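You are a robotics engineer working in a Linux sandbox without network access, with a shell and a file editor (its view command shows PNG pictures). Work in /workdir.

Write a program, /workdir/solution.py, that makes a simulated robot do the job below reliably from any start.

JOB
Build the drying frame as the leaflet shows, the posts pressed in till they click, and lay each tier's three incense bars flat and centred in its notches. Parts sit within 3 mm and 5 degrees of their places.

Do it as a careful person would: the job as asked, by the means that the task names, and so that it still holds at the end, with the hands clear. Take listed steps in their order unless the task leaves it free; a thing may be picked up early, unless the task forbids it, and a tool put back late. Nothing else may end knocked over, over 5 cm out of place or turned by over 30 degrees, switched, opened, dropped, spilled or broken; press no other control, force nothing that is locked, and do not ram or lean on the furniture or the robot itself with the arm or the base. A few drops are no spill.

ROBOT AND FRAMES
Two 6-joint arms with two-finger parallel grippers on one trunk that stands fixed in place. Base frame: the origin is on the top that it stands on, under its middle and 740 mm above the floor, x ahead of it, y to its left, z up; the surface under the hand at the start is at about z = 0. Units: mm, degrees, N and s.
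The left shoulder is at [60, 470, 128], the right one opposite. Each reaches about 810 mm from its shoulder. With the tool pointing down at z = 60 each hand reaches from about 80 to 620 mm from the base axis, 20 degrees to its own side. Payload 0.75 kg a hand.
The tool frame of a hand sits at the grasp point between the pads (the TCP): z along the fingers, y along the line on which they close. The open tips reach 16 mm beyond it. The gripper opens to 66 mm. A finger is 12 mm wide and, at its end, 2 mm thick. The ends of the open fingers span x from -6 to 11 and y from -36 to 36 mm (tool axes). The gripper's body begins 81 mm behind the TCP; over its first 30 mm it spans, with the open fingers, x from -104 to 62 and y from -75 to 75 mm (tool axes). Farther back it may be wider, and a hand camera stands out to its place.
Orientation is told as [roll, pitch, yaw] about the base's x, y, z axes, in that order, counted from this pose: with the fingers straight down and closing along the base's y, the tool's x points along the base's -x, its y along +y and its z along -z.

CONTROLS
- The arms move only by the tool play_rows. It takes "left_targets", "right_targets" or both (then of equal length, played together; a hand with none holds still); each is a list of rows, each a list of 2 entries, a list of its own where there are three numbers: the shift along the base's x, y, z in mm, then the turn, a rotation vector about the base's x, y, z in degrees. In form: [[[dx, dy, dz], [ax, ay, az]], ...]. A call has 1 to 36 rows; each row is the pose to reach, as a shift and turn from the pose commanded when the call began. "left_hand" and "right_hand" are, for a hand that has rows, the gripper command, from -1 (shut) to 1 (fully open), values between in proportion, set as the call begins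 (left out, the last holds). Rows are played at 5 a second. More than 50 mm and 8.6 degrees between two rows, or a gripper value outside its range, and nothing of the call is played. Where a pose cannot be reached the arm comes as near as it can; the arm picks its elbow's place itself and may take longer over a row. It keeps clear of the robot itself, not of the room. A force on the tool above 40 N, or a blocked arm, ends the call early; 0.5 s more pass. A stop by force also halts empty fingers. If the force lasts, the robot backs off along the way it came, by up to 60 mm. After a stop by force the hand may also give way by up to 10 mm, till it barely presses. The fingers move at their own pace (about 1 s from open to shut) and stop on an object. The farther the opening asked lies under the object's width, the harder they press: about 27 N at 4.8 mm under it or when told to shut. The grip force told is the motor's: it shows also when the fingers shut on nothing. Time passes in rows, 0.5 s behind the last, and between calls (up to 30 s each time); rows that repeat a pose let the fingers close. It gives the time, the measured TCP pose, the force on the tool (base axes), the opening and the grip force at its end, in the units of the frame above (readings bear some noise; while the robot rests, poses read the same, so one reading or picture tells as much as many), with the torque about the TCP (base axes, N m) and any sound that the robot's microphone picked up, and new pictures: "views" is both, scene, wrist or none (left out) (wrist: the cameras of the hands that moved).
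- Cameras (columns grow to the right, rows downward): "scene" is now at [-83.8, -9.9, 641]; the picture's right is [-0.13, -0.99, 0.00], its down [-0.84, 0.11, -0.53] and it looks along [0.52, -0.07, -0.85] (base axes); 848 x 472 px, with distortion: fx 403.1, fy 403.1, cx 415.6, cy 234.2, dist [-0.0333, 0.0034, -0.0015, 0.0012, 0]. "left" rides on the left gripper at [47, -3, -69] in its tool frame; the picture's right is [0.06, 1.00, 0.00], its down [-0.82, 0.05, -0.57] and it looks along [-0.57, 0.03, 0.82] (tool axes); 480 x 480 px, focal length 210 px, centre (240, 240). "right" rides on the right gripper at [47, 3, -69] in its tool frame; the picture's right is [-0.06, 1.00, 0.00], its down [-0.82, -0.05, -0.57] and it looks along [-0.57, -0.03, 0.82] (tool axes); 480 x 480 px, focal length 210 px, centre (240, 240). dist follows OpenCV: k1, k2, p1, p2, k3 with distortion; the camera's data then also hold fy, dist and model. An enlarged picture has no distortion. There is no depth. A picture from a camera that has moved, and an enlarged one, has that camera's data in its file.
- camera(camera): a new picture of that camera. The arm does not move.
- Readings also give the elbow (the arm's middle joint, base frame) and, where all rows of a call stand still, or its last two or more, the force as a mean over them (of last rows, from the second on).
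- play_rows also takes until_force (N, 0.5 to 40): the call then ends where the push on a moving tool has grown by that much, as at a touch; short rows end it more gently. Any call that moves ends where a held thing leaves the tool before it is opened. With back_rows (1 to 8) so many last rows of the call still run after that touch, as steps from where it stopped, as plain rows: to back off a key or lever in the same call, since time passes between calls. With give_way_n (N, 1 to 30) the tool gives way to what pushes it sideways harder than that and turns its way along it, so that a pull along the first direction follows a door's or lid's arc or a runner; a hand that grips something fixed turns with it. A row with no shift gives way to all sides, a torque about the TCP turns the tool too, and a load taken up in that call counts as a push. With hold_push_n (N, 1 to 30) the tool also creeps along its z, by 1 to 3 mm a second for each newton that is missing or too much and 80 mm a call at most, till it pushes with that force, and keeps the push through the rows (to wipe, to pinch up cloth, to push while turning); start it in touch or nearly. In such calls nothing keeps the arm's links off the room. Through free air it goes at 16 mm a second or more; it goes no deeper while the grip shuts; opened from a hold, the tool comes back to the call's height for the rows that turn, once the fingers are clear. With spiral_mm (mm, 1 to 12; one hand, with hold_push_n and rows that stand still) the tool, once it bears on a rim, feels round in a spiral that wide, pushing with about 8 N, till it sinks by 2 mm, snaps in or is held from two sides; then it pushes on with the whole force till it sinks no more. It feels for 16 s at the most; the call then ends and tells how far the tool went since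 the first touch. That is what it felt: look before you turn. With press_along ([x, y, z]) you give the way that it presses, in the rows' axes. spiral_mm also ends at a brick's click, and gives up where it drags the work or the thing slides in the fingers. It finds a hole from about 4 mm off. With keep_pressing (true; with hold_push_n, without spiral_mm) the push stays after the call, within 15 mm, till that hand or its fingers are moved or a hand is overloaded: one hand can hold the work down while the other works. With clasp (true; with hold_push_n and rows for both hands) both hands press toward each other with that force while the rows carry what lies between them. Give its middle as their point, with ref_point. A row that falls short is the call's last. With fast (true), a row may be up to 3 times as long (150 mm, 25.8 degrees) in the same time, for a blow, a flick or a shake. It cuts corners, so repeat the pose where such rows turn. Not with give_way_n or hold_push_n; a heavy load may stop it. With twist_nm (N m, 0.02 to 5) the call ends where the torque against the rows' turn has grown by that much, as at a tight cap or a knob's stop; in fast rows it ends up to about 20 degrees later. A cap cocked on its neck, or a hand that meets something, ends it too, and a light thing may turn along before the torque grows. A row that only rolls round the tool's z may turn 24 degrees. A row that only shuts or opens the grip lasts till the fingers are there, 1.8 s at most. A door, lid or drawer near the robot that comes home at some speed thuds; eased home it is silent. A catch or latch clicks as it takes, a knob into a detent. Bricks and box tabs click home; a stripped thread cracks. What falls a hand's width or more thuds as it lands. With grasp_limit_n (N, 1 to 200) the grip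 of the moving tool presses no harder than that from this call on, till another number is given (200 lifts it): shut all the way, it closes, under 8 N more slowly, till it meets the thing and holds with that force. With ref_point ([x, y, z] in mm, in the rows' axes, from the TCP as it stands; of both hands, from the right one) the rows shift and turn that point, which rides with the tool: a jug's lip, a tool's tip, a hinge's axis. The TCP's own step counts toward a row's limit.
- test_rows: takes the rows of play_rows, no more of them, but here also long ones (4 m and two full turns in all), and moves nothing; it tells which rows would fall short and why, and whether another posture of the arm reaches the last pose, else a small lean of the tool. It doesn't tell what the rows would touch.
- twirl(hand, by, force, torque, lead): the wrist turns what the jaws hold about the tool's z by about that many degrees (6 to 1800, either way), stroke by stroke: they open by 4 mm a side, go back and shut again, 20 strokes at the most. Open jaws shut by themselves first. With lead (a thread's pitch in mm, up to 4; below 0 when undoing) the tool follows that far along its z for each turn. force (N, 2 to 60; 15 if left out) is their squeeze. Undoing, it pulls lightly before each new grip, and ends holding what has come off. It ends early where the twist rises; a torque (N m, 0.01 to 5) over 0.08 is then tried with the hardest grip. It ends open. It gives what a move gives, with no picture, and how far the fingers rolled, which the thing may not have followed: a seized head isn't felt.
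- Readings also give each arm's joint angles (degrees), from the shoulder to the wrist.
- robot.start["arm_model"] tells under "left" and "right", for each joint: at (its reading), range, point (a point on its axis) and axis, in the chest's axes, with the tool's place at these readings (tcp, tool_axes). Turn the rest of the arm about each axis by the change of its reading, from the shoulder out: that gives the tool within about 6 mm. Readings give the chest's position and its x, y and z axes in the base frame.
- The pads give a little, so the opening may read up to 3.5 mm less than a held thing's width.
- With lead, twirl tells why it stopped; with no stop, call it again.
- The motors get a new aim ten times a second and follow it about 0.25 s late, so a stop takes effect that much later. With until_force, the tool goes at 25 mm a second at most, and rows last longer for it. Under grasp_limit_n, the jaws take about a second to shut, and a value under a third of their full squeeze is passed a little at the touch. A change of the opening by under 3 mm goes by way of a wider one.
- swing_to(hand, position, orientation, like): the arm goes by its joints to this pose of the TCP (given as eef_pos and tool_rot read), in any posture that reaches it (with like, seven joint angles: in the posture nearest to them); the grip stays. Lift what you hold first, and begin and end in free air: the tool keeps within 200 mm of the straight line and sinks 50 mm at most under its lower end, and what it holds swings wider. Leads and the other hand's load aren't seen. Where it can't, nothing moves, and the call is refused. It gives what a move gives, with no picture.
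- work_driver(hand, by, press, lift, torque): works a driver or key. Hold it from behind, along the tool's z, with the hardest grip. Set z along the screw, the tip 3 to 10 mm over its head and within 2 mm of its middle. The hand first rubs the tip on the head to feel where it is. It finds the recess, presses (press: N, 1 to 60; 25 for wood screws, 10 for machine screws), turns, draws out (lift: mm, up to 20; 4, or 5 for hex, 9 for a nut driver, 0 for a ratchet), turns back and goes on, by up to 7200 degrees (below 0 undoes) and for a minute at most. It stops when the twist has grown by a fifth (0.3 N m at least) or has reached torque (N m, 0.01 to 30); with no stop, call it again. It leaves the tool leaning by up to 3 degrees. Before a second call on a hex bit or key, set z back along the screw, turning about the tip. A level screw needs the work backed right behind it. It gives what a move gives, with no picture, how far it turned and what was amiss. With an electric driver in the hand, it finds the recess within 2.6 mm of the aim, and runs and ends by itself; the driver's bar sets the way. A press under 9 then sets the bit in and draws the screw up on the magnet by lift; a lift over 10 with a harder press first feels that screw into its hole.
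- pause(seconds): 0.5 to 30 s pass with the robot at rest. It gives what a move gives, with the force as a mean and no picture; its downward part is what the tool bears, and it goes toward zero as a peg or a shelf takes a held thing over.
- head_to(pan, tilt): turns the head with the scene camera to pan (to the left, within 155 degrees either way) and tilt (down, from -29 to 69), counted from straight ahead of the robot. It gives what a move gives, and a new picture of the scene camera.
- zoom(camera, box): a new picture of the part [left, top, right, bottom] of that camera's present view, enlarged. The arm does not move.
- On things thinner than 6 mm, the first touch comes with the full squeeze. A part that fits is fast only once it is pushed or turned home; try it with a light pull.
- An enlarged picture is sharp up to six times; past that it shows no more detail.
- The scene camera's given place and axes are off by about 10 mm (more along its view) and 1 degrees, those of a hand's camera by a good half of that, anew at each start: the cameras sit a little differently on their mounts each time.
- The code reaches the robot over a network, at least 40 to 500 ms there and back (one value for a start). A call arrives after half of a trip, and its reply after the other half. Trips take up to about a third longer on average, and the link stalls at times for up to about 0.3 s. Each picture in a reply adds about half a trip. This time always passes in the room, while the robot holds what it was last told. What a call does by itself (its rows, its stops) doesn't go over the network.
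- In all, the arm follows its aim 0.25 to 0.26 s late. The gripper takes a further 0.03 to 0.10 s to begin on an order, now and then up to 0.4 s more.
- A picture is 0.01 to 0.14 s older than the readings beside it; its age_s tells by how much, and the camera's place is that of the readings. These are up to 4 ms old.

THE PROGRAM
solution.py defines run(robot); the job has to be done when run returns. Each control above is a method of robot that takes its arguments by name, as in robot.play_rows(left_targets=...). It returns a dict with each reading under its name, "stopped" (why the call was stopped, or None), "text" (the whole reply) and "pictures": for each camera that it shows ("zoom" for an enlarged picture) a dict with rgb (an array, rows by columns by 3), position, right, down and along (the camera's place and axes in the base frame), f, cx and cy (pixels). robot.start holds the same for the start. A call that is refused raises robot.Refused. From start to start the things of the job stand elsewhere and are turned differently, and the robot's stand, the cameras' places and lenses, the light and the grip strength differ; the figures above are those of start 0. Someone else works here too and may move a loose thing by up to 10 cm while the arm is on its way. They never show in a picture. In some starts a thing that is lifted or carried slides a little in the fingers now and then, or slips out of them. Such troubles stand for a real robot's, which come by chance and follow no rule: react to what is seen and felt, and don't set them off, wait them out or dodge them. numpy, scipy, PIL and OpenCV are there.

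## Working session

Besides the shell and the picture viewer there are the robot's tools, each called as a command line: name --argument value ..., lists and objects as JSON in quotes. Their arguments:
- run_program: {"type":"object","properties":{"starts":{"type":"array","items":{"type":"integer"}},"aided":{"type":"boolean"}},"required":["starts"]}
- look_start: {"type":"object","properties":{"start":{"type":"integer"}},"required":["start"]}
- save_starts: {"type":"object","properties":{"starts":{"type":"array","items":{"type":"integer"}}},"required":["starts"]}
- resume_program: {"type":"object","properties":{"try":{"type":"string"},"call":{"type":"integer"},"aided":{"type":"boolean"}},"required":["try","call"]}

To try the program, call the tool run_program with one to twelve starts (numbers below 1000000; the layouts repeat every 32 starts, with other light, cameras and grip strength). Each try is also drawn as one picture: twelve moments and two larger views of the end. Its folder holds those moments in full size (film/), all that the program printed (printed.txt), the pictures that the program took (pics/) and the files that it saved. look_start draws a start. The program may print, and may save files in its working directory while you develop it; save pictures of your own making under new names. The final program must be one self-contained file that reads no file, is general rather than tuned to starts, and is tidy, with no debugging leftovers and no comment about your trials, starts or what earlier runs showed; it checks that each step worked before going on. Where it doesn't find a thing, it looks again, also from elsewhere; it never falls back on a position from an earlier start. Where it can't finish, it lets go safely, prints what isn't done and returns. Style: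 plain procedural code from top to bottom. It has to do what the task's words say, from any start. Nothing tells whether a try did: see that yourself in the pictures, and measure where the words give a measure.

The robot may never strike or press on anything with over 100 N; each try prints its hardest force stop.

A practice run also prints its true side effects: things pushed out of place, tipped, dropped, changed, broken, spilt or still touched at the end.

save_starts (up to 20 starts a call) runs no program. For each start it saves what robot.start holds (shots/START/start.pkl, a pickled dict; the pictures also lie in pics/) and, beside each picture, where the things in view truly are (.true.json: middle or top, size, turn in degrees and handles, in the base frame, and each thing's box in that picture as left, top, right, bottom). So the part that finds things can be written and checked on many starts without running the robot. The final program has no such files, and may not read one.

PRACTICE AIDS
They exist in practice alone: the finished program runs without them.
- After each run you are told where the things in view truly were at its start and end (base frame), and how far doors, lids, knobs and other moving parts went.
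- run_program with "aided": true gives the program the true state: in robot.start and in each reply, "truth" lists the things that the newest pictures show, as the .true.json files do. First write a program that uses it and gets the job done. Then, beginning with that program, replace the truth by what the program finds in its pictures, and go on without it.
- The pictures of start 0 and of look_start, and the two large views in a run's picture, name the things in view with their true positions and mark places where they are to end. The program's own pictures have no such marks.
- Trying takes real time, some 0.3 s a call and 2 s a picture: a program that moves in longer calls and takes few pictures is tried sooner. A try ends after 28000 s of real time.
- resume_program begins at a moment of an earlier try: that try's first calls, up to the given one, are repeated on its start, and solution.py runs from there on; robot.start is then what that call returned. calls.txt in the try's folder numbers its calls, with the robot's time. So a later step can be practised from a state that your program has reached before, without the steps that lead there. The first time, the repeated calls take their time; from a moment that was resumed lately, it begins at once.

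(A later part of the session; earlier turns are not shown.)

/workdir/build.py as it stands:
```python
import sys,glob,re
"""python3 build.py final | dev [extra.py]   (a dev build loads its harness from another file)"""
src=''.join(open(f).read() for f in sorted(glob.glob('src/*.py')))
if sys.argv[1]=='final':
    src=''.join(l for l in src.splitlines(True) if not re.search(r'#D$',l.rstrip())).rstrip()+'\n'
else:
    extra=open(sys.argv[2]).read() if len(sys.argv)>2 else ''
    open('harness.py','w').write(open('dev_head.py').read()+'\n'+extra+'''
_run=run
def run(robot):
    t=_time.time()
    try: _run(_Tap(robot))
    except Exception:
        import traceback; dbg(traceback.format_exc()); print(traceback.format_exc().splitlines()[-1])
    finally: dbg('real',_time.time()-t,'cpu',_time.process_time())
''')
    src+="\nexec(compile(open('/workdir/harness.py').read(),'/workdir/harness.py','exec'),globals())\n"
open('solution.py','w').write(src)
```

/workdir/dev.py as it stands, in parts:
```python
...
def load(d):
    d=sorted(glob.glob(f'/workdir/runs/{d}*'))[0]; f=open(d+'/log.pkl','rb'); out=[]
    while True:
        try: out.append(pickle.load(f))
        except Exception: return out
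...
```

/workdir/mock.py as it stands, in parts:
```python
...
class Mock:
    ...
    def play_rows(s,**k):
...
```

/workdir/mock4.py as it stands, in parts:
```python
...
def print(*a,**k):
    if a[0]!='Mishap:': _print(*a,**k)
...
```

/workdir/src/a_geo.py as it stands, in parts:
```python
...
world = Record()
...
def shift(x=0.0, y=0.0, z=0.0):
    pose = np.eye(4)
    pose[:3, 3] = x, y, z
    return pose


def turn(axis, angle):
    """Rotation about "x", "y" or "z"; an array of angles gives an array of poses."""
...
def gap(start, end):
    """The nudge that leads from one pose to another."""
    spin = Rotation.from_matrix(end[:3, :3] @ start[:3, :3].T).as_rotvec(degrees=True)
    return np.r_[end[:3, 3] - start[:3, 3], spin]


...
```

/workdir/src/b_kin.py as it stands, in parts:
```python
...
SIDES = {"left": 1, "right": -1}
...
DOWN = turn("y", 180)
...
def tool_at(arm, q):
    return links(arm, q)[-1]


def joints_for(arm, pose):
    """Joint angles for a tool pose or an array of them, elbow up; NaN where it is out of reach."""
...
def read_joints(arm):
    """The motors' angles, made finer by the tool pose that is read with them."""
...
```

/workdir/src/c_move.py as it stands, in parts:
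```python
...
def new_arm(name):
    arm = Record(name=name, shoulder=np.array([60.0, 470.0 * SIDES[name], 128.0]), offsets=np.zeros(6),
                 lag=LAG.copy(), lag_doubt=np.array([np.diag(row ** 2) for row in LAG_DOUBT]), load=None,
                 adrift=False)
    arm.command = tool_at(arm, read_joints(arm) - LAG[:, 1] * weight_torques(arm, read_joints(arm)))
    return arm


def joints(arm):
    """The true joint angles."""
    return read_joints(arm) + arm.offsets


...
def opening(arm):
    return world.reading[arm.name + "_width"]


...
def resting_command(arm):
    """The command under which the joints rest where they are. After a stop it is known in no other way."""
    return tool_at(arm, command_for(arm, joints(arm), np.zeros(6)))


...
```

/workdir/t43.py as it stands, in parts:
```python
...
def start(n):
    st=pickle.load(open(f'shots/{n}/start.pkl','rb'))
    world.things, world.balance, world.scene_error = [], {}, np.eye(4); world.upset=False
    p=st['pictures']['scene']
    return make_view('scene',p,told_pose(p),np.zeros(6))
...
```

View /workdir/runs/031_start24/film.png

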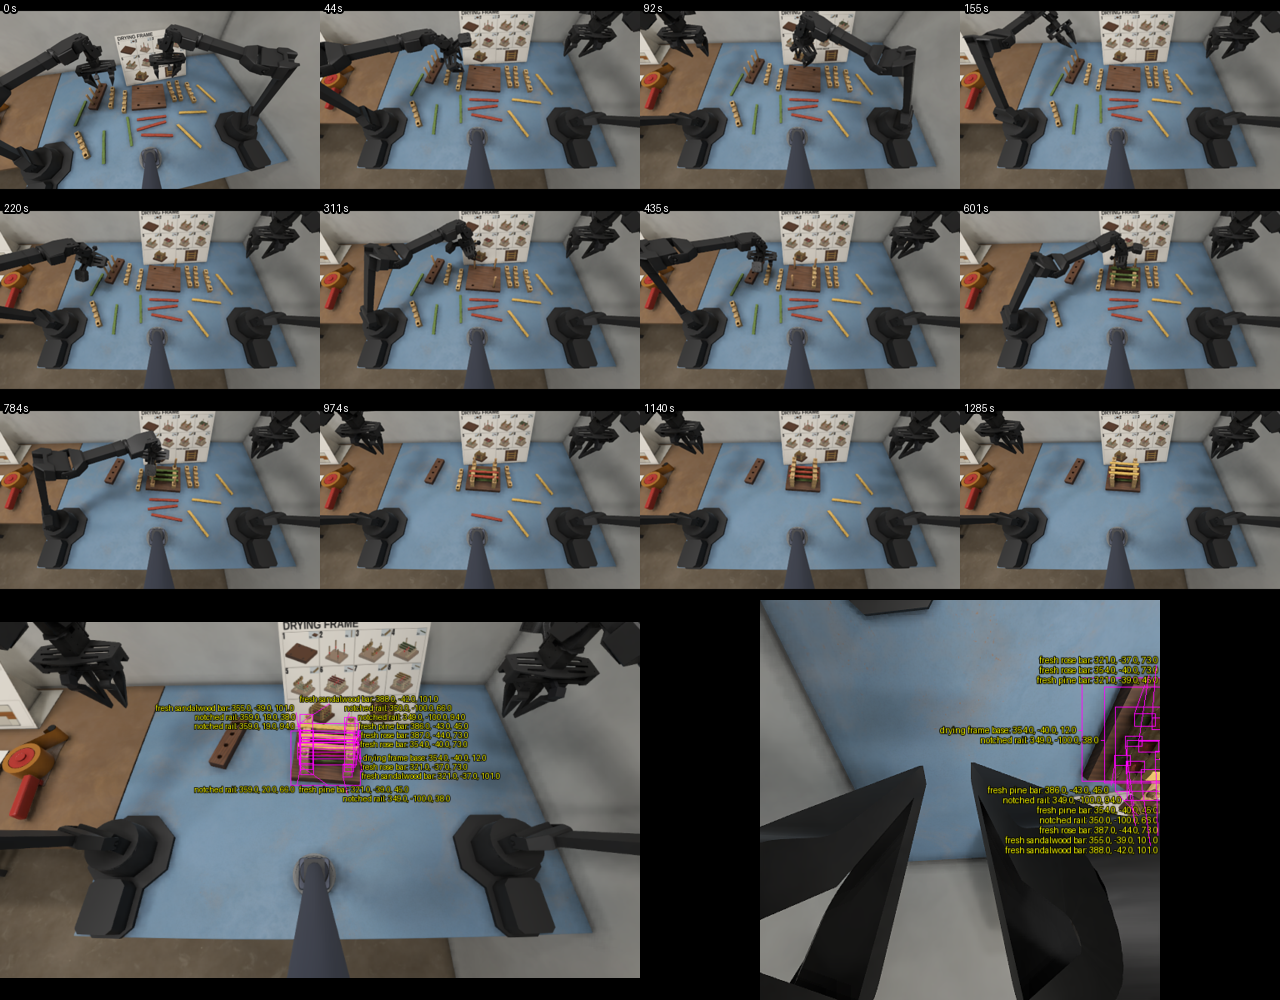

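```bash
cd /workdir; cat > fin.py <<'E'
"""python3 fin.py < pasted 'at the end' lines: errors of the parts against the base"""
import sys,re,numpy as np
for l in sys.stdin:
    if 'middle' not in l: continue
    T=[(n.strip(' ;:'),np.array(eval(p)),float(a)) for n,p,a in re.findall(r'([a-z ]+) middle (\[[^\]]*\]), turned (-?[\d.]+)',l)]
    b=T[0]; R=np.array([t[1] for t in T if 'rail' in t[0]]); ra=np.array([t[2] for t in T if 'rail' in t[0]])
    ang=np.mean([((a-(b[2]+90))+90)%180-90 for a in [t[2] for t in T if 'rail' in t[0]]+[t[2]+90 for t in T if 'bar' in t[0]]+[b[2]+90]])+b[2]+90
    c,s=np.cos(np.radians(ang)),np.sin(np.radians(ang)); M=np.array([[c,s],[-s,c]])
    eb=[];er=[];an=[]
    for n,p,a in T[1:]:
        o=M@(p[:2]-b[1][:2])
        if 'bar' in n: eb.append(np.linalg.norm([o[0]-34*round(o[0]/34),o[1],p[2]-{'pine':45,'rose':73,'sandalwood':101}[n.split()[1]]])); an.append(abs((a-ang)%180-90))
        else: er.append(np.hypot(o[0],abs(o[1])-60)); an.append(abs((a-ang+90)%180-90))
    print(l[:3],len(eb),'bars',np.sort(eb)[::-1][:3].round(1),'rails',round(max(er),1),sorted(R[:,2].tolist()),'turn',round(max(an),1))
E
python3 fin.py <<'E'
20 drying frame base middle [409.0, -42.0, 12.0], turned -88.0 degrees; notched rail middle [407.0, 18.0, 94.0], turned 3.0 degrees; notched rail middle [412.0, -101.0, 66.0], turned -178.0 degrees; fresh pine bar middle [408.0, -42.0, 45.0], turned -88.0 degrees; fresh pine bar middle [376.0, -43.0, 45.0], turned 92.0 degrees; fresh pine bar middle [443.0, -42.0, 45.0], turned 93.0 degrees; notched rail middle [407.0, 18.0, 38.0], turned 2.0 degrees; notched rail middle [412.0, -102.0, 94.0], turned 2.0 degrees; fresh rose bar middle [409.0, -42.0, 73.0], turned -88.0 degrees; fresh rose bar middle [444.0, -40.0, 73.0], turned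 92.0 degrees; fresh rose bar middle [376.0, -43.0, 73.0], turned 92.0 degrees; notched rail middle [407.0, 18.0, 66.0], turned -178.0 degrees; notched rail middle [412.0, -101.0, 38.0], turned -178.0 degrees; fresh sandalwood bar middle [376.0, -43.0, 101.0], turned 93.0 degrees; fresh sandalwood bar middle [443.0, -43.0, 101.0], turned 93.0 degrees; fresh sandalwood bar middle [410.0, -43.0, 101.0], turned 92.0 degrees
21 drying frame base middle [385.0, 5.0, 12.0], turned -88.0 degrees; notched rail middle [388.0, -55.0, 66.0], turned 2.0 degrees; notched rail middle [387.0, -54.0, 38.0], turned -178.0 degrees; fresh pine bar middle [386.0, 5.0, 45.0], turned -88.0 degrees; fresh pine bar middle [351.0, 5.0, 45.0], turned -88.0 degrees; fresh pine bar middle [419.0, 8.0, 45.0], turned -88.0 degrees; notched rail middle [383.0, 66.0, 66.0], turned -178.0 degrees; notched rail middle [387.0, -54.0, 94.0], turned -178.0 degrees; fresh rose bar middle [420.0, 8.0, 73.0], turned -88.0 degrees; fresh rose bar middle [385.0, 6.0, 73.0], turned 92.0 degrees; fresh rose bar middle [352.0, 5.0, 73.0], turned 92.0 degrees; notched rail middle [383.0, 65.0, 38.0], turned 2.0 degrees; notched rail middle [383.0, 66.0, 94.0], turned 2.0 degrees; fresh sandalwood bar middle [420.0, 7.0, 101.0], turned 92.0 degrees; fresh sandalwood bar middle [384.0, 6.0, 101.0], turned -88.0 degrees; fresh sandalwood bar middle [351.0, 6.0, 101.0], turned -88.0 degrees
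22 drying frame base middle [424.0, -57.0, 12.0], turned -88.0 degrees; notched rail middle [422.0, 3.0, 66.0], turned 1.0 degrees; notched rail middle [426.0, -117.0, 94.0], turned -179.0 degrees; fresh pine bar middle [457.0, -56.0, 45.0], turned 92.0 degrees; fresh pine bar middle [423.0, -57.0, 45.0], turned 91.0 degrees; fresh pine bar middle [389.0, -58.0, 45.0], turned 92.0 degrees; notched rail middle [422.0, 2.0, 38.0], turned -178.0 degrees; notched rail middle [425.0, -117.0, 66.0], turned 1.0 degrees; fresh rose bar middle [458.0, -56.0, 73.0], turned 91.0 degrees; fresh rose bar middle [389.0, -59.0, 73.0], turned -89.0 degrees; fresh rose bar middle [424.0, -56.0, 73.0], turned -89.0 degrees; notched rail middle [423.0, 2.0, 94.0], turned 2.0 degrees; notched rail middle [425.0, -117.0, 38.0], turned 1.0 degrees; fresh sandalwood bar middle [391.0, -58.0, 101.0], turned 91.0 degrees; fresh sandalwood bar middle [424.0, -59.0, 101.0], turned 92.0 degrees; fresh sandalwood bar middle [458.0, -55.0, 101.0], turned -88.0 degrees
23 drying frame base middle [419.0, -48.0, 12.0], turned -179.0 degrees; notched rail middle [360.0, -49.0, 94.0], turned 91.0 degrees; notched rail middle [480.0, -46.0, 38.0], turned -89.0 degrees; fresh pine bar middle [419.0, -48.0, 45.0], turned -179.0 degrees; fresh pine bar middle [417.0, -15.0, 45.0], turned -179.0 degrees; fresh pine bar middle [420.0, -81.0, 45.0], turned 1.0 degrees; notched rail middle [360.0, -50.0, 66.0], turned -89.0 degrees; notched rail middle [360.0, -49.0, 38.0], turned -89.0 degrees; fresh rose bar middle [421.0, -47.0, 73.0], turned 2.0 degrees; fresh rose bar middle [420.0, -81.0, 73.0], turned -179.0 degrees; fresh rose bar middle [419.0, -14.0, 73.0], turned 1.0 degrees; notched rail middle [479.0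, -47.0, 66.0], turned -89.0 degrees; notched rail middle [480.0, -47.0, 94.0], turned -89.0 degrees; fresh sandalwood bar middle [420.0, -14.0, 101.0], turned -179.0 degrees; fresh sandalwood bar middle [420.0, -81.0, 101.0], turned 1.0 degrees; fresh sandalwood bar middle [420.0, -46.0, 101.0], turned 1.0 degrees
24 drying frame base middle [354.0, -40.0, 12.0], turned -95.0 degrees; notched rail middle [359.0, 19.0, 94.0], turned 175.0 degrees; notched rail middle [349.0, -100.0, 94.0], turned 175.0 degrees; fresh pine bar middle [321.0, -39.0, 45.0], turned 85.0 degrees; fresh pine bar middle [354.0, -40.0, 45.0], turned -95.0 degrees; fresh pine bar middle [386.0, -43.0, 45.0], turned 85.0 degrees; notched rail middle [359.0, 19.0, 38.0], turned -5.0 degrees; notched rail middle [350.0, -100.0, 66.0], turned 175.0 degrees; fresh rose bar middle [387.0, -44.0, 73.0], turned 85.0 degrees; fresh rose bar middle [354.0, -40.0, 73.0], turned 86.0 degrees; fresh rose bar middle [321.0, -37.0, 73.0], turned -95.0 degrees; notched rail middle [359.0, 20.0, 66.0], turned 175.0 degrees; notched rail middle [349.0, -100.0, 38.0], turned -5.0 degrees; fresh sandalwood bar middle [321.0, -37.0, 101.0], turned 85.0 degrees; fresh sandalwood bar middle [355.0, -39.0, 101.0], turned 85.0 degrees; fresh sandalwood bar middle [388.0, -42.0, 101.0], turned 85.0 degrees
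25 drying frame base middle [427.0, 14.0, 12.0], turned -86.0 degrees; notched rail middle [423.0, 73.0, 38.0], turned 4.0 degrees; notched rail middle [431.0, -45.0, 94.0], turned 4.0 degrees; fresh pine bar middle [461.0, 16.0, 45.0], turned 95.0 degrees; fresh pine bar middle [428.0, 15.0, 45.0], turned -85.0 degrees; fresh pine bar middle [393.0, 12.0, 45.0], turned -86.0 degrees; notched rail middle [422.0, 74.0, 66.0], turned 4.0 degrees; notched rail middle [432.0, -45.0, 66.0], turned 4.0 degrees; fresh rose bar middle [394.0, 12.0, 73.0], turned 95.0 degrees; fresh rose bar middle [427.0, 14.0, 73.0], turned -85.0 degrees; fresh rose bar middle [462.0, 16.0, 73.0], turned -85.0 degrees; notched rail middle [422.0, 74.0, 94.0], turned -176.0 degrees; notched rail middle [432.0, -45.0, 38.0], turned 4.0 degrees; fresh sandalwood bar middle [427.0, 15.0, 101.0], turned 94.0 degrees; fresh sandalwood bar middle [460.0, 17.0, 101.0], turned 94.0 degrees; fresh sandalwood bar middle [394.0, 13.0, 101.0], turned -86.0 degrees
E
awk '$2>600 && $2<860' runs/031_start24/calls.txt | awk '{printf "%s:%s:%s ", $1,$2,substr($4,1,1)}'; ls runs/031_start24/pics | tr '\n' ' ' | cut -c1-3000; cat v.py
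```

```text
20  9 bars [2.3 1.4 1.3] rails 1.2 [38.0, 38.0, 66.0, 66.0, 94.0, 94.0] turn 0.8
21  9 bars [2.2 2.1 1.8] rails 1.0 [38.0, 38.0, 66.0, 66.0, 94.0, 94.0] turn 0.0
22  9 bars [2.  1.5 1.1] rails 1.1 [38.0, 38.0, 66.0, 66.0, 94.0, 94.0] turn 0.6
23  9 bars [2.2 2.2 1.7] rails 1.3 [38.0, 38.0, 66.0, 66.0, 94.0, 94.0] turn 0.9
24  9 bars [2.1 1.9 1.4] rails 1.2 [38.0, 38.0, 66.0, 66.0, 94.0, 94.0] turn 0.9
25  9 bars [1.8 1.4 1.2] rails 1.0 [38.0, 38.0, 66.0, 66.0, 94.0, 94.0] turn 0.7
278:601.3:p 279:603.0:p 280:604.6:p 281:606.3:p 282:608.7:p 283:610.5:p 284:611.7:p 285:612.6:p 286:615.5:p 287:621.0:p 288:621.1:z 289:623.8:p 290:630.8:p 291:631.6:p 292:634.0:p 293:635.1:p 294:637.3:p 295:644.3:p 296:646.0:p 297:646.1:z 298:647.3:z 299:649.3:p 300:653.3:p 301:654.1:p 302:656.6:p 303:658.6:p 304:660.5:p 305:662.5:p 306:664.4:p 307:667.2:p 308:670.0:p 309:673.8:p 310:673.8:z 311:675.2:z 312:677.6:p 313:681.6:p 314:682.3:p 315:684.7:p 316:686.6:p 317:688.4:p 318:690.1:p 319:691.9:p 320:694.5:p 321:695.7:p 322:696.9:p 323:699.4:p 324:701.9:p 325:705.2:p 326:706.0:p 327:707.5:p 328:711.9:p 329:712.0:z 330:713.9:z 331:720.0:p 332:724.4:p 333:725.2:p 334:729.8:p 335:734.8:z 336:737.4:p 337:741.5:p 338:742.3:p 339:744.6:p 340:746.6:p 341:748.5:p 342:750.5:p 343:752.4:p 344:754.8:p 345:756.0:p 346:757.1:p 347:759.8:p 348:767.8:p 349:769.3:p 350:770.1:p 351:770.2:z 352:772.8:p 353:774.8:p 354:776.8:p 355:778.9:p 356:780.7:p 357:781.4:p 358:781.5:z 359:784.2:p 360:786.0:p 361:787.7:p 362:789.3:p 363:791.1:p 364:791.8:p 365:791.9:z 366:794.4:p 367:796.1:p 368:797.9:p 369:799.5:p 370:801.2:p 371:803.6:p 372:806.5:p 373:807.5:p 374:808.4:p 375:811.2:p 376:818.9:p 377:819.7:p 378:819.8:z 379:822.8:p 380:826.6:p 381:827.3:p 382:829.7:p 383:832.0:p 384:833.2:p 385:834.3:p 386:836.9:p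 387:839.2:p 388:847.0:p 389:847.9:p 390:848.7:p 391:848.8:z 392:851.4:p 393:853.0:p 394:854.5:p 395:855.3:p 396:855.4:z 397:858.0:p 000_left.json 000_left.png 000_right.json 000_right.png 000_scene.json 000_scene.png 004_scene.json 004_scene.png 005_zoom.json 005_zoom.png 006_zoom.json 006_zoom.png 007_zoom.json 007_zoom.png 008_zoom.json 008_zoom.png 012_left.json 012_left.png 016_left.json 016_left.png 020_left.json 020_left.png 024_left.json 024_left.png 028_left.json 028_left.png 032_left.json 032_left.png 036_left.json 036_left.png 043_right.json 043_right.png 047_right.json 047_right.png 051_right.json 051_right.png 055_right.json 055_right.png 059_right.json 059_right.png 063_right.json 063_right.png 067_right.json 067_right.png 071_zoom.json 071_zoom.png 072_zoom.json 072_zoom.png 073_zoom.json 073_zoom.png 074_zoom.json 074_zoom.png 075_zoom.json 075_zoom.png 080_left.json 080_left.png 088_left.json 088_left.png 089_zoom.json 089_zoom.png 094_left.json 094_left.png 095_zoom.json 095_zoom.png 105_zoom.json 105_zoom.png 110_left.json 110_left.png 121_left.json 121_left.png 122_zoom.json 122_zoom.png 128_left.json 128_left.png 129_zoom.json 129_zoom.png 135_left.json 135_left.png 136_zoom.json 136_zoom.png 146_zoom.json 146_zoom.png 150_left.json 150_left.png 159_left.json 159_left.png 160_zoom.json 160_zoom.png 166_left.json 166_left.png 167_zoom.json 167_zoom.png 178_zoom.json 178_zoom.png 182_left.json 182_left.png 191_left.json 191_left.png 192_zoom.json 192_zoom.png 195_left.json 195_left.png 196_zoom.json 196_zoom.png 206_zoom.json 206_zoom.png 210_right.json 210_right.png 218_right.json 218_right.png 219_zoom.json 219_zoom.png 221_right.json 221_right.png 222_zoom.json 222_zoom.png 230_zoom.json 230_zoom.png 235_left.json 235_left.png 242_left.json 242_left.png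 243_zoom.json 243_zoom.png 246_left.json 246_left.png 247_zoom.json 247_zoom.png 256_zoom.json 256_zoom.png 260_right.json 260_right.png 267_right.json 267_right.png 268_zoom.json 268_zoom.png 271_right.json 271_right.png 272_zoom.json 272_zoom.png 280_zoom.json 280_zoom.png 283_left.json 283_left.png 292_left.json 292_left.png 293_zoom.json 293_zoom.png 296_left.json 296_left.png 297_zoom.json 297_zoom.png 305_zoom.json 305_zoom.png 308_left.json 308_left.png 317_left.json 317_left.png 318_zoom.json 318_zoom.png 331_zoom.json 331_zoom.png 334_left.json 334_left.png 341_zoom.json 341_zoom.png 342_zoom.json 342_zoom.png 345_left.json 345_left.png 355_zoom.json 355_zoom.png 356_zoom.json 356_zoom.png 359_left.json 359_left.png 375_zoom.json 375_zoom.png 376_zoom.json 376_zoom.png 379_left.json 379_left.png 381_zoom.json 381_zoom.png 384_left.json 384_left.png 397_left.json 397_left.png 398_zoom.json 398_zoom.png 404_left.json 404_left.png 405_zoom.json 405_zoom.png 412_left.json 412_left.png 413_zoom.json 413_zoom.png 426_zoom.json 426_zoom.png 430_right.json 430_right.png 439_right.json 439_right.png 440_zoom.json 440_zoom.png 444_right.json 444_right.png 445_zoom.json 445_zoom.png 454_zoom.json 454_zoom.png 457_right.json 457_right.png 465_right.json 465_right.png 466_zoom.json 466_zoom.png 468_right.json 
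import sys,glob
from PIL import Image
cols=int(sys.argv[1]); H=int(sys.argv[2]); fs=[f for a in sys.argv[3:] for f in sorted(glob.glob('/workdir/runs/'+a))]
ims=[Image.open(f).convert('RGB') for f in fs]; ims=[i.resize((i.size[0]*H//i.size[1],H),Image.LANCZOS) for i in ims]
rows=[ims[i:i+cols] for i in range(0,len(ims),cols)]
S=Image.new('RGB',(max(sum(i.size[0] for i in r) for r in rows),H*len(rows)))
for y,r in enumerate(rows):
    x=0
    for i in r: S.paste(i,(x,y*H)); x+=i.size[0]
S.save('/workdir/tmp/a.png'); print([f.split('/')[-1] for f in fs],S.size)
```

View /workdir/runs/031_start23/film.png

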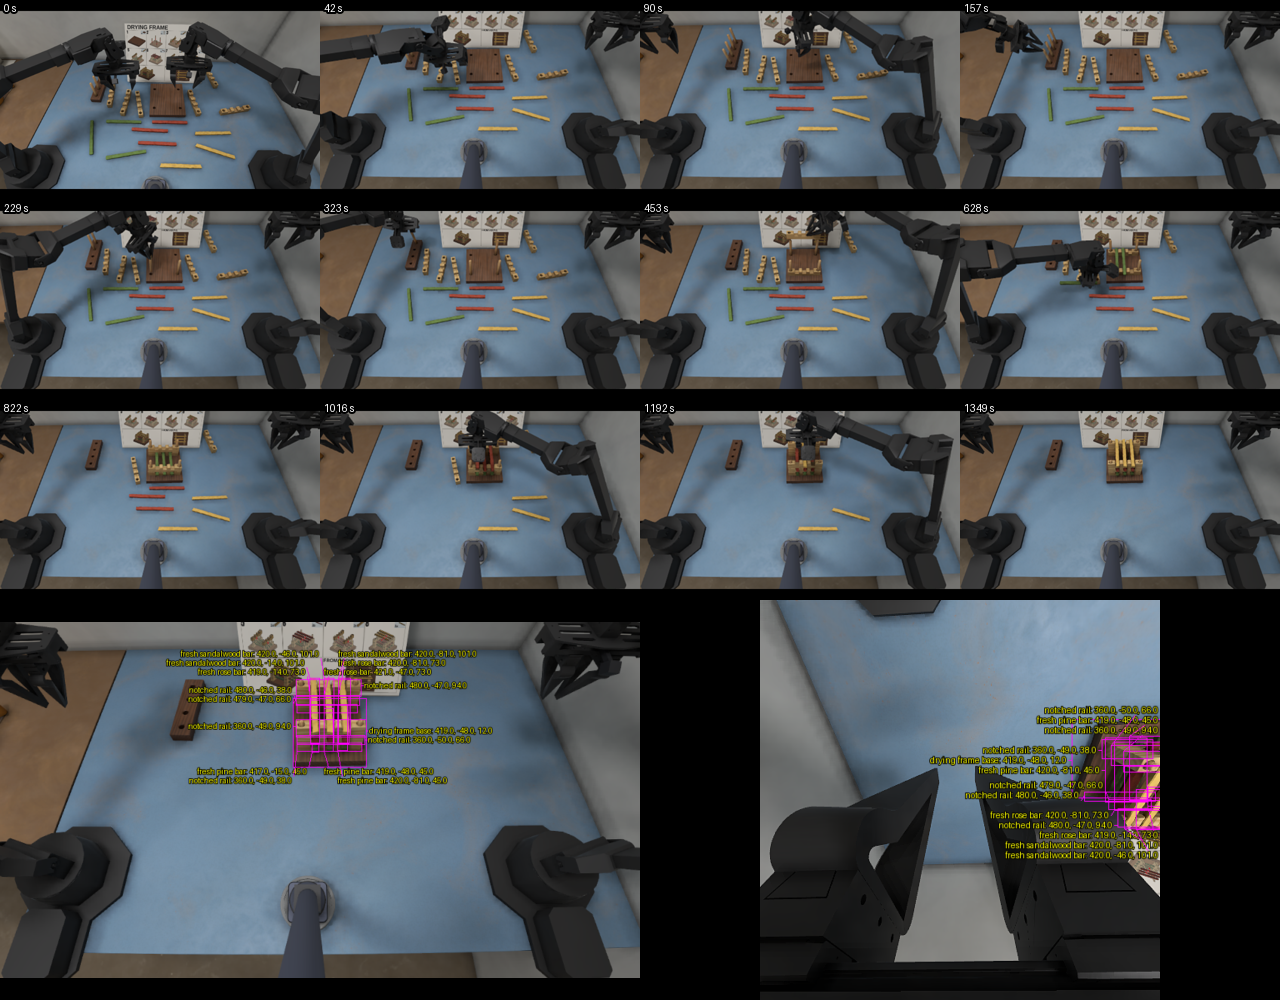

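```bash
cd /workdir; python3 v.py 4 330 '031_start24/pics/33[14]_*.png' '031_start24/pics/34[15]_*.png' '031_start24/pics/35[59]_*.png' '031_start24/pics/37[59]_*.png' '031_start24/pics/38[14]_*.png' '031_start24/pics/39[78]_*.png'; for n in 334 345 359 379 384; do python3 -c "
import json;d=json.load(open('runs/031_start24/pics/${n}_left.json'));print($n,{k:d[k] for k in ('position','along') if k in d} or d)"; done
```

```text
['331_zoom.png', '334_left.png', '341_zoom.png', '345_left.png', '355_zoom.png', '359_left.png', '375_zoom.png', '379_left.png', '381_zoom.png', '384_left.png', '397_left.png', '398_zoom.png'] (1838, 990)
334 {'position': [139.5, 322.8, 151.8], 'along': [-0.0372, -0.0705, -0.9968]}
345 {'position': [63.8, 293.0, 140.0], 'along': [0.6428, 0.2797, -0.7132]}
359 {'position': [64.9, 290.9, 136.1], 'along': [0.6456, 0.277, -0.7117]}
379 {'position': [139.8, 260.7, 156.3], 'along': [0.2848, -0.8041, -0.5218]}
384 {'position': [159.1, 154.4, 135.8], 'along': [0.2637, 0.0677, -0.9622]}
```

View /workdir/tmp/a.png

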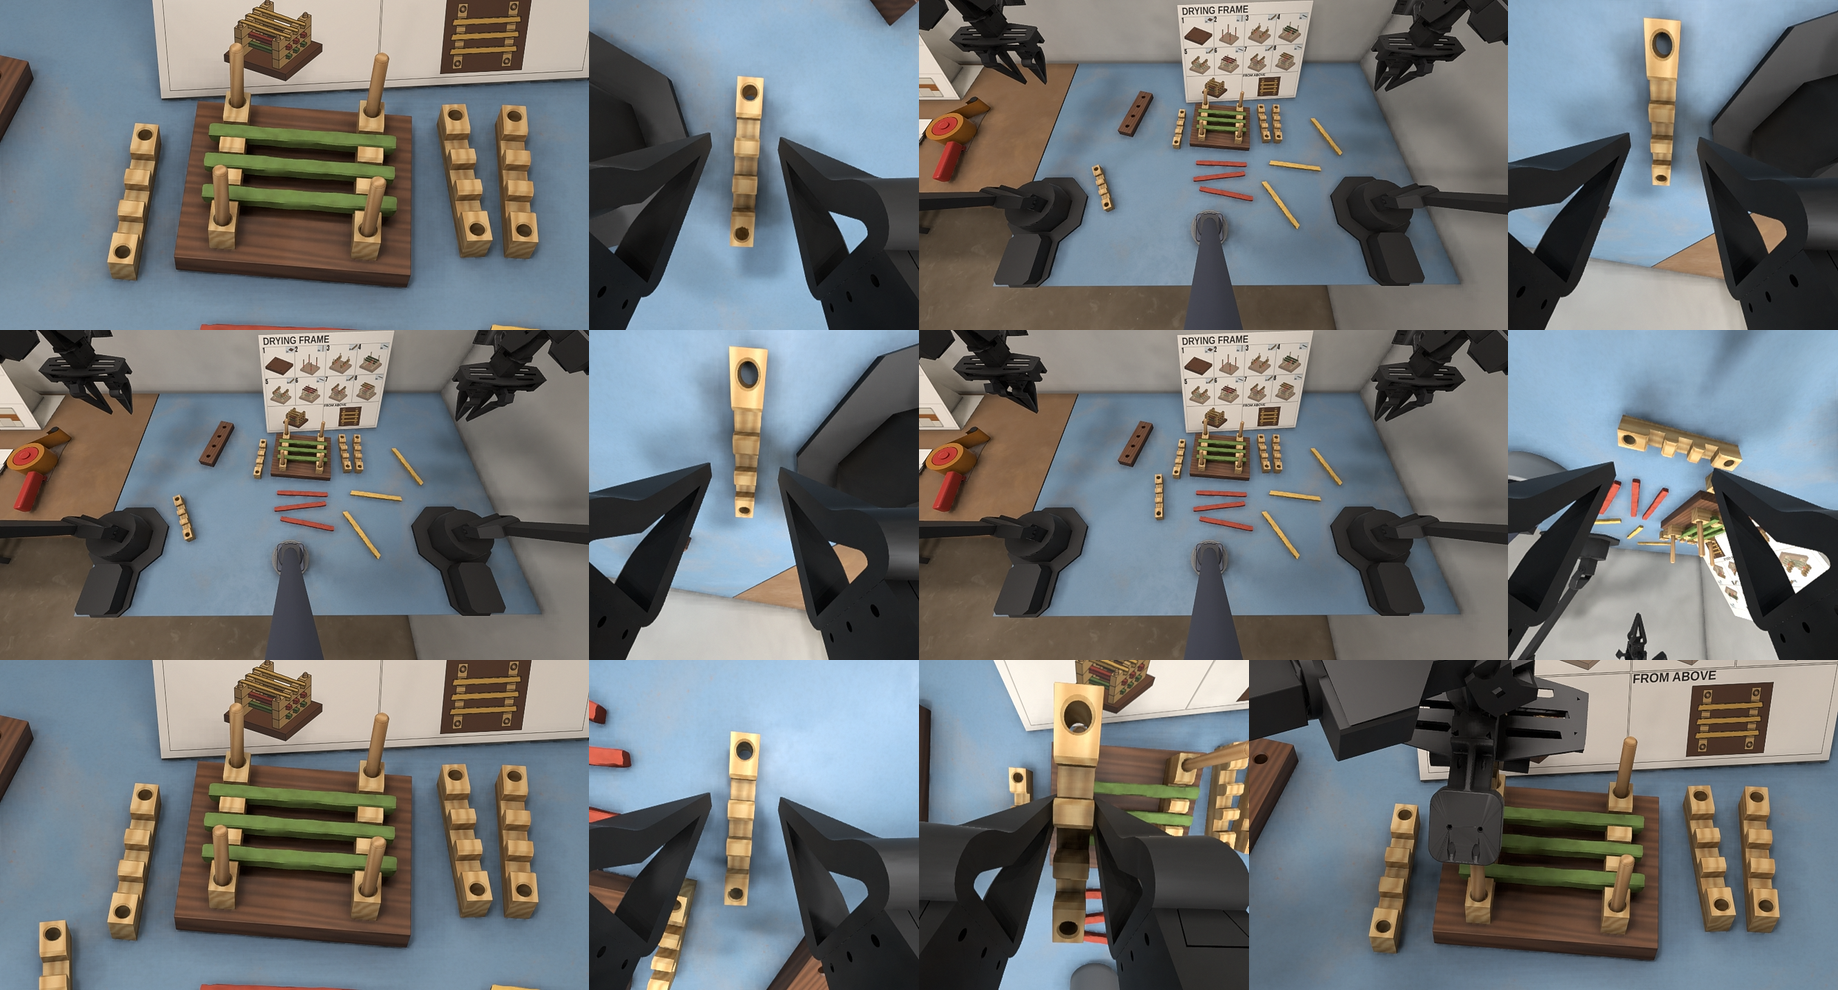

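```bash
cd /workdir; cat > tmp/probe.py <<'E'
def run(robot):
    print(robot.start["text"])
    for row in ([[0,0,0],[0,0,0]],[[0,0,20],[0,0,0]],[[0,-20,0],[0,0,0]],[[20,0,0],[0,0,0]]):
        try: print(row, robot.test_rows(left_targets=[row])["text"][:600])
        except Exception as e: print('exc',e)
E
cp tmp/probe.py solution.py; echo "open('/workdir/tmp/none','a').close()" >> solution.py; grep -rn "test_rows" *.py src/*.py | head
```

```text
solution.py:4:        try: print(row, robot.test_rows(left_targets=[row])["text"][:600])
```

resume_program --try "031_start24" --call 307

```text
start 24: the program ran to its end; ended at 667 s after 4 calls; force stops 0; side effects: none; picture: runs/032_start24/film.png
truly, at the start (base frame, mm): drying frame base middle [354.0, -42.0, 12.0], turned -95.0 degrees; notched rail middle [344.0, 102.0, 14.0], turned -6.0 degrees; notched rail middle [366.0, -191.0, 14.0], turned 2.0 degrees; fresh pine bar middle [102.0, 219.0, 6.0], turned 1.0 degrees; fresh pine bar middle [159.0, 88.0, 6.0], turned -176.0 degrees; fresh pine bar middle [318.0, 360.0, 6.0], turned 165.0 degrees; notched rail middle [387.0, 179.0, 14.0], turned -5.0 degrees; notched rail middle [365.0, -239.0, 14.0], turned -4.0 degrees; fresh rose bar middle [109.0, -51.0, 6.0], turned -102.0 degrees; fresh rose bar middle [165.0, -32.0, 6.0], turned -83.0 degrees; fresh rose bar middle [211.0, -39.0, 6.0], turned -93.0 degrees; notched rail middle [126.0, 323.0, 14.0], turned 26.0 degrees; notched rail middle [336.0, -305.0, 14.0], turned 1.0 degrees; fresh sandalwood bar middle [77.0, -210.0, 6.0], turned -150.0 degrees; fresh sandalwood bar middle [317.0, -406.0, 6.0], turned -157.0 degrees; fresh sandalwood bar middle [202.0, -276.0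, 6.0], turned -99.0 degrees
truly, at the end (base frame, mm): drying frame base middle [354.0, -42.0, 12.0], turned -95.0 degrees; notched rail middle [344.0, 102.0, 14.0], turned -6.0 degrees; notched rail middle [366.0, -191.0, 14.0], turned 2.0 degrees; fresh pine bar middle [321.0, -40.0, 45.0], turned 85.0 degrees; fresh pine bar middle [355.0, -42.0, 45.0], turned -96.0 degrees; fresh pine bar middle [387.0, -45.0, 45.0], turned 85.0 degrees; notched rail middle [360.0, 18.0, 38.0], turned -5.0 degrees; notched rail middle [365.0, -239.0, 14.0], turned -4.0 degrees; fresh rose bar middle [109.0, -51.0, 6.0], turned -102.0 degrees; fresh rose bar middle [165.0, -32.0, 6.0], turned -83.0 degrees; fresh rose bar middle [211.0, -39.0, 6.0], turned -93.0 degrees; notched rail middle [126.0, 323.0, 14.0], turned 26.0 degrees; notched rail middle [349.0, -102.0, 38.0], turned -5.0 degrees; fresh sandalwood bar middle [77.0, -210.0, 6.0], turned -150.0 degrees; fresh sandalwood bar middle [317.0, -406.0, 6.0], turned -157.0 degrees; fresh sandalwood bar middle [202.0, -276.0, 6.0], turned -99.0 degrees
time_s: 667.2
left_eef_pos: [115.5, 313.4, 32.3]
left_tool_rot: [-1.9, -9.2, 22.1]
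left_force: [-0.5, 0.0, -0.9]
left_wrist_torque: [-0.06, -0.04, 0.0]
left_width: 45.8
left_finger_force: 0.2
left_joint angles: [81.8, -22.7, 0.0, 154.1, -12.3, 49.6, 111.8]
left_elbow: [52.9, 527.5, 428.3]
right_eef_pos: [283.4, -409.9, 273.9]
right_tool_rot: [-3.7, 1.6, -1.8]
right_force: [0.0, -0.5, 0.9]
right_wrist_torque: [0.03, 0.02, 0.0]
right_width: 22.8
right_finger_force: 0.2
right_joint angles: [17.7, -21.8, 0.0, 103.3, -3.0, 101.3, 18.8]
right_elbow: [9.7, -487.1, 429.5]
left joints allow a turn about the tool's z of: [280.0, -60.0]
chest position: [0.1, -0.1, 127.9]
chest axes: [[1.0, 0.0, 0.0], [0.0, 1.0, 0.0], [0.0, 0.0, 1.0]]
head pan, tilt: [0.0, 64.0]
[[0, 0, 0], [0, 0, 0]] every row is in reach
[[0, 0, 20], [0, 0, 0]] every row is in reach
[[0, -20, 0], [0, 0, 0]] every row is in reach
[[20, 0, 0], [0, 0, 0]] every row is in reach
```

```bash
cd /workdir; cat > tmp/x.py <<'E'
def _run2(robot):
    import pickle
    world.robot, world.reading = robot, robot.start
    arm=new_arm('left'); world.arms=[arm]
    print(read_joints(arm).round(1))
    for row in ([0,0,-5],[0,0,-10],[0,0,-20],[-4,10,0],[-8,20,0],[-16,40,0]):
        print(row, robot.test_rows(left_targets=[[row,[0,0,0]]])["text"][:400])
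    for row in ([0,0,0],[0,0,30],[0,0,30],[0,0,-15],[0,0,-15],[0,0,-15]):
        r=robot.play_rows(left_targets=[[row,[0,0,0]]]*4); print(row,r['left_eef_pos'],r['left_tool_rot'],r['left_joint angles'],r['left_force'],r['stopped'],r['text'][:r['text'].find('time_s')][:300])
run=_run2
E
python3 build.py dev tmp/x.py; python3 - <<'E'
import pickle,glob
s=pickle.load(open(sorted(glob.glob('/workdir/shots/*/start.pkl'))[0],'rb'))
print([ (j['range']) for j in s['arm_model']['left']['joints']] if 'joints' in s['arm_model']['left'] else s['arm_model']['left'])
E
cat dev_head.py | head -60
```

```text
{'at': [40.89, 8.66, 0.0, 81.48, 0.1, 91.2, 40.69], 'range': [[-175.0, 175.0], [-104.0, 70.0], [0.0, 0.0], [2.0, 178.0], [-175.0, 175.0], [-105.0, 126.0], [-175.0, 175.0]], 'point': [[60.0, 470.0, -48.0], [60.0, 470.0, 0.0], [60.0, 470.0, 0.0], [138.7, 401.9, 287.6], [289.9, 271.0, 287.1], [365.5, 205.5, 286.9], [363.5, 207.0, 182.2]], 'axis': [[0.0, 0.0, -1.0], [0.6546, 0.756, 0.0], [0.0, 0.0, 0.0], [0.6546, 0.756, 0.0], [-0.756, 0.6546, 0.0026], [0.6546, 0.756, -0.0017], [0.019, -0.0141, 0.9997]], 'slides': [False, False, False, False, False, False, False], 'tcp': [361.8, 208.3, 87.2], 'tool_axes': [[-0.9998, 0.0024, 0.0182], [0.0027, 0.9999, 0.0141], [-0.0182, 0.0141, -0.9997]]}
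# ---- development harness
import pickle as _pickle, time as _time
np.set_printoptions(precision=2, suppress=True, linewidth=200)
_LOG=[]; _TXT=open('dbg.txt','w') if not globals().get('OFFLINE') else None
def dbg(*a):
    t=world.reading['time_s'] if hasattr(world,'reading') else 0
    s=' '.join(f'{x:.2f}' if isinstance(x,float) else str(x) for x in a)
    if _TXT: _TXT.write(f'[{len(_LOG)} {t}] {s}\n'); _TXT.flush()
    else: print(f'[{len(_LOG)} {t}] {s}')
class _Tap:
    def __init__(s,r):
        s.r=r; s.start=r.start; s.Refused=r.Refused; s.f=open('log.pkl','wb'); s.put('start',{},r.start)
    def put(s,n,k,r):
        r=dict(r); r['pictures']={c:dict(p,rgb=cv2.imencode('.png',p['rgb'],[cv2.IMWRITE_PNG_COMPRESSION,1])[1].tobytes()) for c,p in r.get('pictures',{}).items()}
        _pickle.dump((n,k,r),s.f); s.f.flush()
    def __getattr__(s,n):
        def call(**k):
            try: r=getattr(s.r,n)(**k)
            except s.Refused as e:
                _LOG.append(n); s.put(n,k,{'refused':str(e)}); dbg('REFUSED',n,str(e)[:300]); raise
            _LOG.append(n); s.put(n,k,r)
            if r.get('stopped'): dbg('STOPPED',r['stopped'])
            if r.get('heard'): dbg('SOUND',r['heard'])
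            return r
        return call
def paint(view,bodies,v=0,scale=1):
    im=cv2.resize(view.rgb,None,fx=scale,fy=scale,interpolation=cv2.INTER_CUBIC)
    for b in bodies:
        if v in getattr(b,'dots',{}):
            for u,g in zip(*b.dots[v]):
                u=(u+.5)*scale-.5; cv2.circle(im,(int(u[0]*8),int(u[1]*8)),6,(0,255,0) if g else (255,0,255),-1,cv2.LINE_AA,3)
    return im
def snap(name,views,bodies):
    if globals().get('OFFLINE'): SNAPS.extend(paint(v,bodies,i,1) for i,v in enumerate(views)); return
    for i,v in enumerate(views): cv2.imwrite(f'v{len(_LOG):04d}_{name}{i}.jpg',paint(v,bodies,i,1)[...,::-1],[cv2.IMWRITE_JPEG_QUALITY,92])
SNAPS=[]
def checkpoint(*a):
    if globals().get('OFFLINE'): return
    d={k:v for k,v in world.__dict__.items() if k not in('robot','shots','reading')}
    d['scene']=Record(**{k:v for k,v in world.scene.__dict__.items() if k in('eye','f','centre','size')})
    _pickle.dump(d,open(f'w{len(_LOG):04d}.pkl','wb'))
if not globals().get('OFFLINE'):
    _wake_up,_get_bearings=wake_up,get_bearings
    def wake_up(robot):
        if not globals().get('RESUME'): return _wake_up(robot)
        world.__dict__.update(_pickle.load(open(RESUME,'rb'))); world.robot=robot; world.reading=robot.start
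        _LOG.extend([0]*int(RESUME[-8:-4])); world.reading=robot.pause(seconds=0.5)
    def get_bearings():
        if not globals().get('RESUME'): _get_bearings()
```

resume_program --try "031_start24" --call 307

```text
start 24: the program ran to its end; ended at 676 s after 12 calls; force stops 0; side effects: none; picture: runs/033_start24/film.png
truly, at the start (base frame, mm): drying frame base middle [354.0, -42.0, 12.0], turned -95.0 degrees; notched rail middle [344.0, 102.0, 14.0], turned -6.0 degrees; notched rail middle [366.0, -191.0, 14.0], turned 2.0 degrees; fresh pine bar middle [102.0, 219.0, 6.0], turned 1.0 degrees; fresh pine bar middle [159.0, 88.0, 6.0], turned -176.0 degrees; fresh pine bar middle [318.0, 360.0, 6.0], turned 165.0 degrees; notched rail middle [387.0, 179.0, 14.0], turned -5.0 degrees; notched rail middle [365.0, -239.0, 14.0], turned -4.0 degrees; fresh rose bar middle [109.0, -51.0, 6.0], turned -102.0 degrees; fresh rose bar middle [165.0, -32.0, 6.0], turned -83.0 degrees; fresh rose bar middle [211.0, -39.0, 6.0], turned -93.0 degrees; notched rail middle [126.0, 323.0, 14.0], turned 26.0 degrees; notched rail middle [336.0, -305.0, 14.0], turned 1.0 degrees; fresh sandalwood bar middle [77.0, -210.0, 6.0], turned -150.0 degrees; fresh sandalwood bar middle [317.0, -406.0, 6.0], turned -157.0 degrees; fresh sandalwood bar middle [202.0, -276.0, 6.0], turned -99.0 degrees
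truly, at the end (base frame, mm): drying frame base middle [354.0, -42.0, 12.0], turned -95.0 degrees; notched rail middle [344.0, 102.0, 14.0], turned -6.0 degrees; notched rail middle [366.0, -191.0, 14.0], turned 2.0 degrees; fresh pine bar middle [321.0, -40.0, 45.0], turned 85.0 degrees; fresh pine bar middle [355.0, -42.0, 45.0], turned -96.0 degrees; fresh pine bar middle [387.0, -45.0, 45.0], turned 85.0 degrees; notched rail middle [360.0, 18.0, 38.0], turned -5.0 degrees; notched rail middle [365.0, -239.0, 14.0], turned -4.0 degrees; fresh rose bar middle [109.0, -51.0, 6.0], turned -102.0 degrees; fresh rose bar middle [165.0, -32.0, 6.0], turned -83.0 degrees; fresh rose bar middle [211.0, -39.0, 6.0], turned -93.0 degrees; notched rail middle [126.0, 323.0, 14.0], turned 26.0 degrees; notched rail middle [349.0, -102.0, 38.0], turned -5.0 degrees; fresh sandalwood bar middle [77.0, -210.0, 6.0], turned -150.0 degrees; fresh sandalwood bar middle [317.0, -406.0, 6.0], turned -157.0 degrees; fresh sandalwood bar middle [202.0, -276.0, 6.0], turned -99.0 degrees
[ -81.8  -22.7  154.1   12.3   49.6 -111.8]
[0, 0, -5] every row is in reach
[0, 0, -10] every row is in reach
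[0, 0, -20] left hand would fall short: row 1 (row 1: the arm would meet the robot's body; short by 9.0 mm and 0.0 degrees; no clear posture reaches the last pose from here; it does with the tool turned by [6.0, 14.0, 1.0] degrees about the base axes)
[-4, 10, 0] every row is in reach
[-8, 20, 0] left hand would fall short: row 1 (row 1: the arm would meet the robot's body; short by 12.0 mm and 0.0 degrees; no clear posture reaches the last pose from here; it does with the tool turned by [14.0, 6.0, 2.0] degrees about the base axes)
[-16, 40, 0] left hand would fall short: row 1 (row 1: the arm would meet the robot's body; short by 34.0 mm and 0.0 degrees; no clear posture reaches the last pose from here)
[0, 0, 0] [115.6, 313.3, 32.4] [-1.9, -9.2, 22.1] [81.8, -22.7, 0.0, 154.1, -12.3, 49.6, 111.8] [-0.9, -0.4, -1.2] None 
[0, 0, 30] [115.6, 315.8, 59.7] [-1.3, -9.3, 22.2] [81.6, -27.7, 0.0, 151.0, -11.0, 58.2, 109.6] [-0.6, 0.2, -1.5] None 
[0, 0, 30] [115.8, 314.5, 89.4] [-1.3, -9.4, 22.2] [81.6, -31.4, 0.0, 146.8, -10.3, 66.0, 108.0] [-0.7, 0.0, -1.6] None 
[0, 0, -15] [116.2, 309.2, 81.0] [-2.4, -9.0, 22.2] [81.6, -30.2, 0.0, 147.8, -10.4, 62.6, 108.4] [0.5, -0.9, 1.4] None 
[0, 0, -15] [115.7, 310.8, 65.8] [-2.4, -8.9, 22.4] [81.7, -28.4, 0.0, 150.0, -10.8, 58.7, 109.5] [1.2, -0.2, 1.3] None 
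[0, 0, -15] [115.3, 311.1, 51.6] [-2.4, -8.9, 22.3] [81.7, -26.2, 0.0, 151.8, -11.3, 54.8, 110.3] [0.7, -0.4, 1.7] None
```

```bash
cd /workdir; cat > tmp/x.py <<'E'
def _run2(robot):
    import pickle,re
    world.robot, world.reading = robot, robot.start
    arms={n:new_arm(n) for n in SIDES}; world.arms=list(arms.values())
    arm=arms['left']
    world.reading=robot.play_rows(left_targets=[[[0,0,30*i],[0,0,0]] for i in (1,2,3,4)]+[[[20*i,-20*i,120],[0,0,0]] for i in (1,2,3,4,4,4)])
    out=[]; rnd=np.random.default_rng(0)
    for name in ('left','right'):
        arm=arms[name]; arm.command=resting_command(arm); s=SIDES[name]
        n=0
        while n<(260 if name=='left' else 60):
            b=rnd.uniform(-125,10)*s; d=np.array([np.cos(np.radians(b)),np.sin(np.radians(b)),0]); z=rnd.uniform(15,70) if rnd.random()<.6 else rnd.uniform(70,260)
            R=turn('z',rnd.uniform(0,360))@turn('y',rnd.uniform(0,40))@turn('z',rnd.uniform(0,360))@DOWN
            A=shift(*(arm.shoulder*[1,1,0]+270*d+[0,0,z]))@R; B=shift(*(arm.shoulder*[1,1,0]+60*d+[0,0,z]))@R
            qa=joints_for(arm,A); qm=joints_for(arm,shift(*-110*d)@A)
            if np.isnan(qa).any() or np.isnan(qm).any() or abs(qa[5])>150 or abs(qm[5])>150 or min(qa[4],qm[4])<15: continue
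            path=list(tool_at(arm,np.linspace(joints(arm),qa,5)[1:]))+[B]
            rows=[gap(arm.command,p).reshape(2,3).tolist() for p in path]
            try: t=robot.test_rows(**{name+'_targets':rows})['text']
            except robot.Refused as e: t='refused '+str(e)
            out.append((name,A,B,t,opening(arm))); n+=1
    pickle.dump(out,open('/workdir/tmp/body.pkl','wb'))
run=_run2
E
python3 build.py dev tmp/x.py
```

```text
(no output)
```

resume_program --try "031_start24" --call 307

```text
start 24: the program ran to its end; ended at 687 s after 321 calls; force stops 0; side effects: none; picture: runs/034_start24/film.png
truly, at the start (base frame, mm): drying frame base middle [354.0, -42.0, 12.0], turned -95.0 degrees; notched rail middle [344.0, 102.0, 14.0], turned -6.0 degrees; notched rail middle [366.0, -191.0, 14.0], turned 2.0 degrees; fresh pine bar middle [102.0, 219.0, 6.0], turned 1.0 degrees; fresh pine bar middle [159.0, 88.0, 6.0], turned -176.0 degrees; fresh pine bar middle [318.0, 360.0, 6.0], turned 165.0 degrees; notched rail middle [387.0, 179.0, 14.0], turned -5.0 degrees; notched rail middle [365.0, -239.0, 14.0], turned -4.0 degrees; fresh rose bar middle [109.0, -51.0, 6.0], turned -102.0 degrees; fresh rose bar middle [165.0, -32.0, 6.0], turned -83.0 degrees; fresh rose bar middle [211.0, -39.0, 6.0], turned -93.0 degrees; notched rail middle [126.0, 323.0, 14.0], turned 26.0 degrees; notched rail middle [336.0, -305.0, 14.0], turned 1.0 degrees; fresh sandalwood bar middle [77.0, -210.0, 6.0], turned -150.0 degrees; fresh sandalwood bar middle [317.0, -406.0, 6.0], turned -157.0 degrees; fresh sandalwood bar middle [202.0, -276.0, 6.0], turned -99.0 degrees
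truly, at the end (base frame, mm): drying frame base middle [354.0, -42.0, 12.0], turned -95.0 degrees; notched rail middle [344.0, 102.0, 14.0], turned -6.0 degrees; notched rail middle [366.0, -191.0, 14.0], turned 2.0 degrees; fresh pine bar middle [321.0, -40.0, 45.0], turned 85.0 degrees; fresh pine bar middle [355.0, -42.0, 45.0], turned -96.0 degrees; fresh pine bar middle [387.0, -45.0, 45.0], turned 85.0 degrees; notched rail middle [360.0, 18.0, 38.0], turned -5.0 degrees; notched rail middle [365.0, -239.0, 14.0], turned -4.0 degrees; fresh rose bar middle [109.0, -51.0, 6.0], turned -102.0 degrees; fresh rose bar middle [165.0, -32.0, 6.0], turned -83.0 degrees; fresh rose bar middle [211.0, -39.0, 6.0], turned -93.0 degrees; notched rail middle [126.0, 323.0, 14.0], turned 26.0 degrees; notched rail middle [349.0, -102.0, 38.0], turned -5.0 degrees; fresh sandalwood bar middle [77.0, -210.0, 6.0], turned -150.0 degrees; fresh sandalwood bar middle [317.0, -406.0, 6.0], turned -157.0 degrees; fresh sandalwood bar middle [202.0, -276.0, 6.0], turned -99.0 degrees
```

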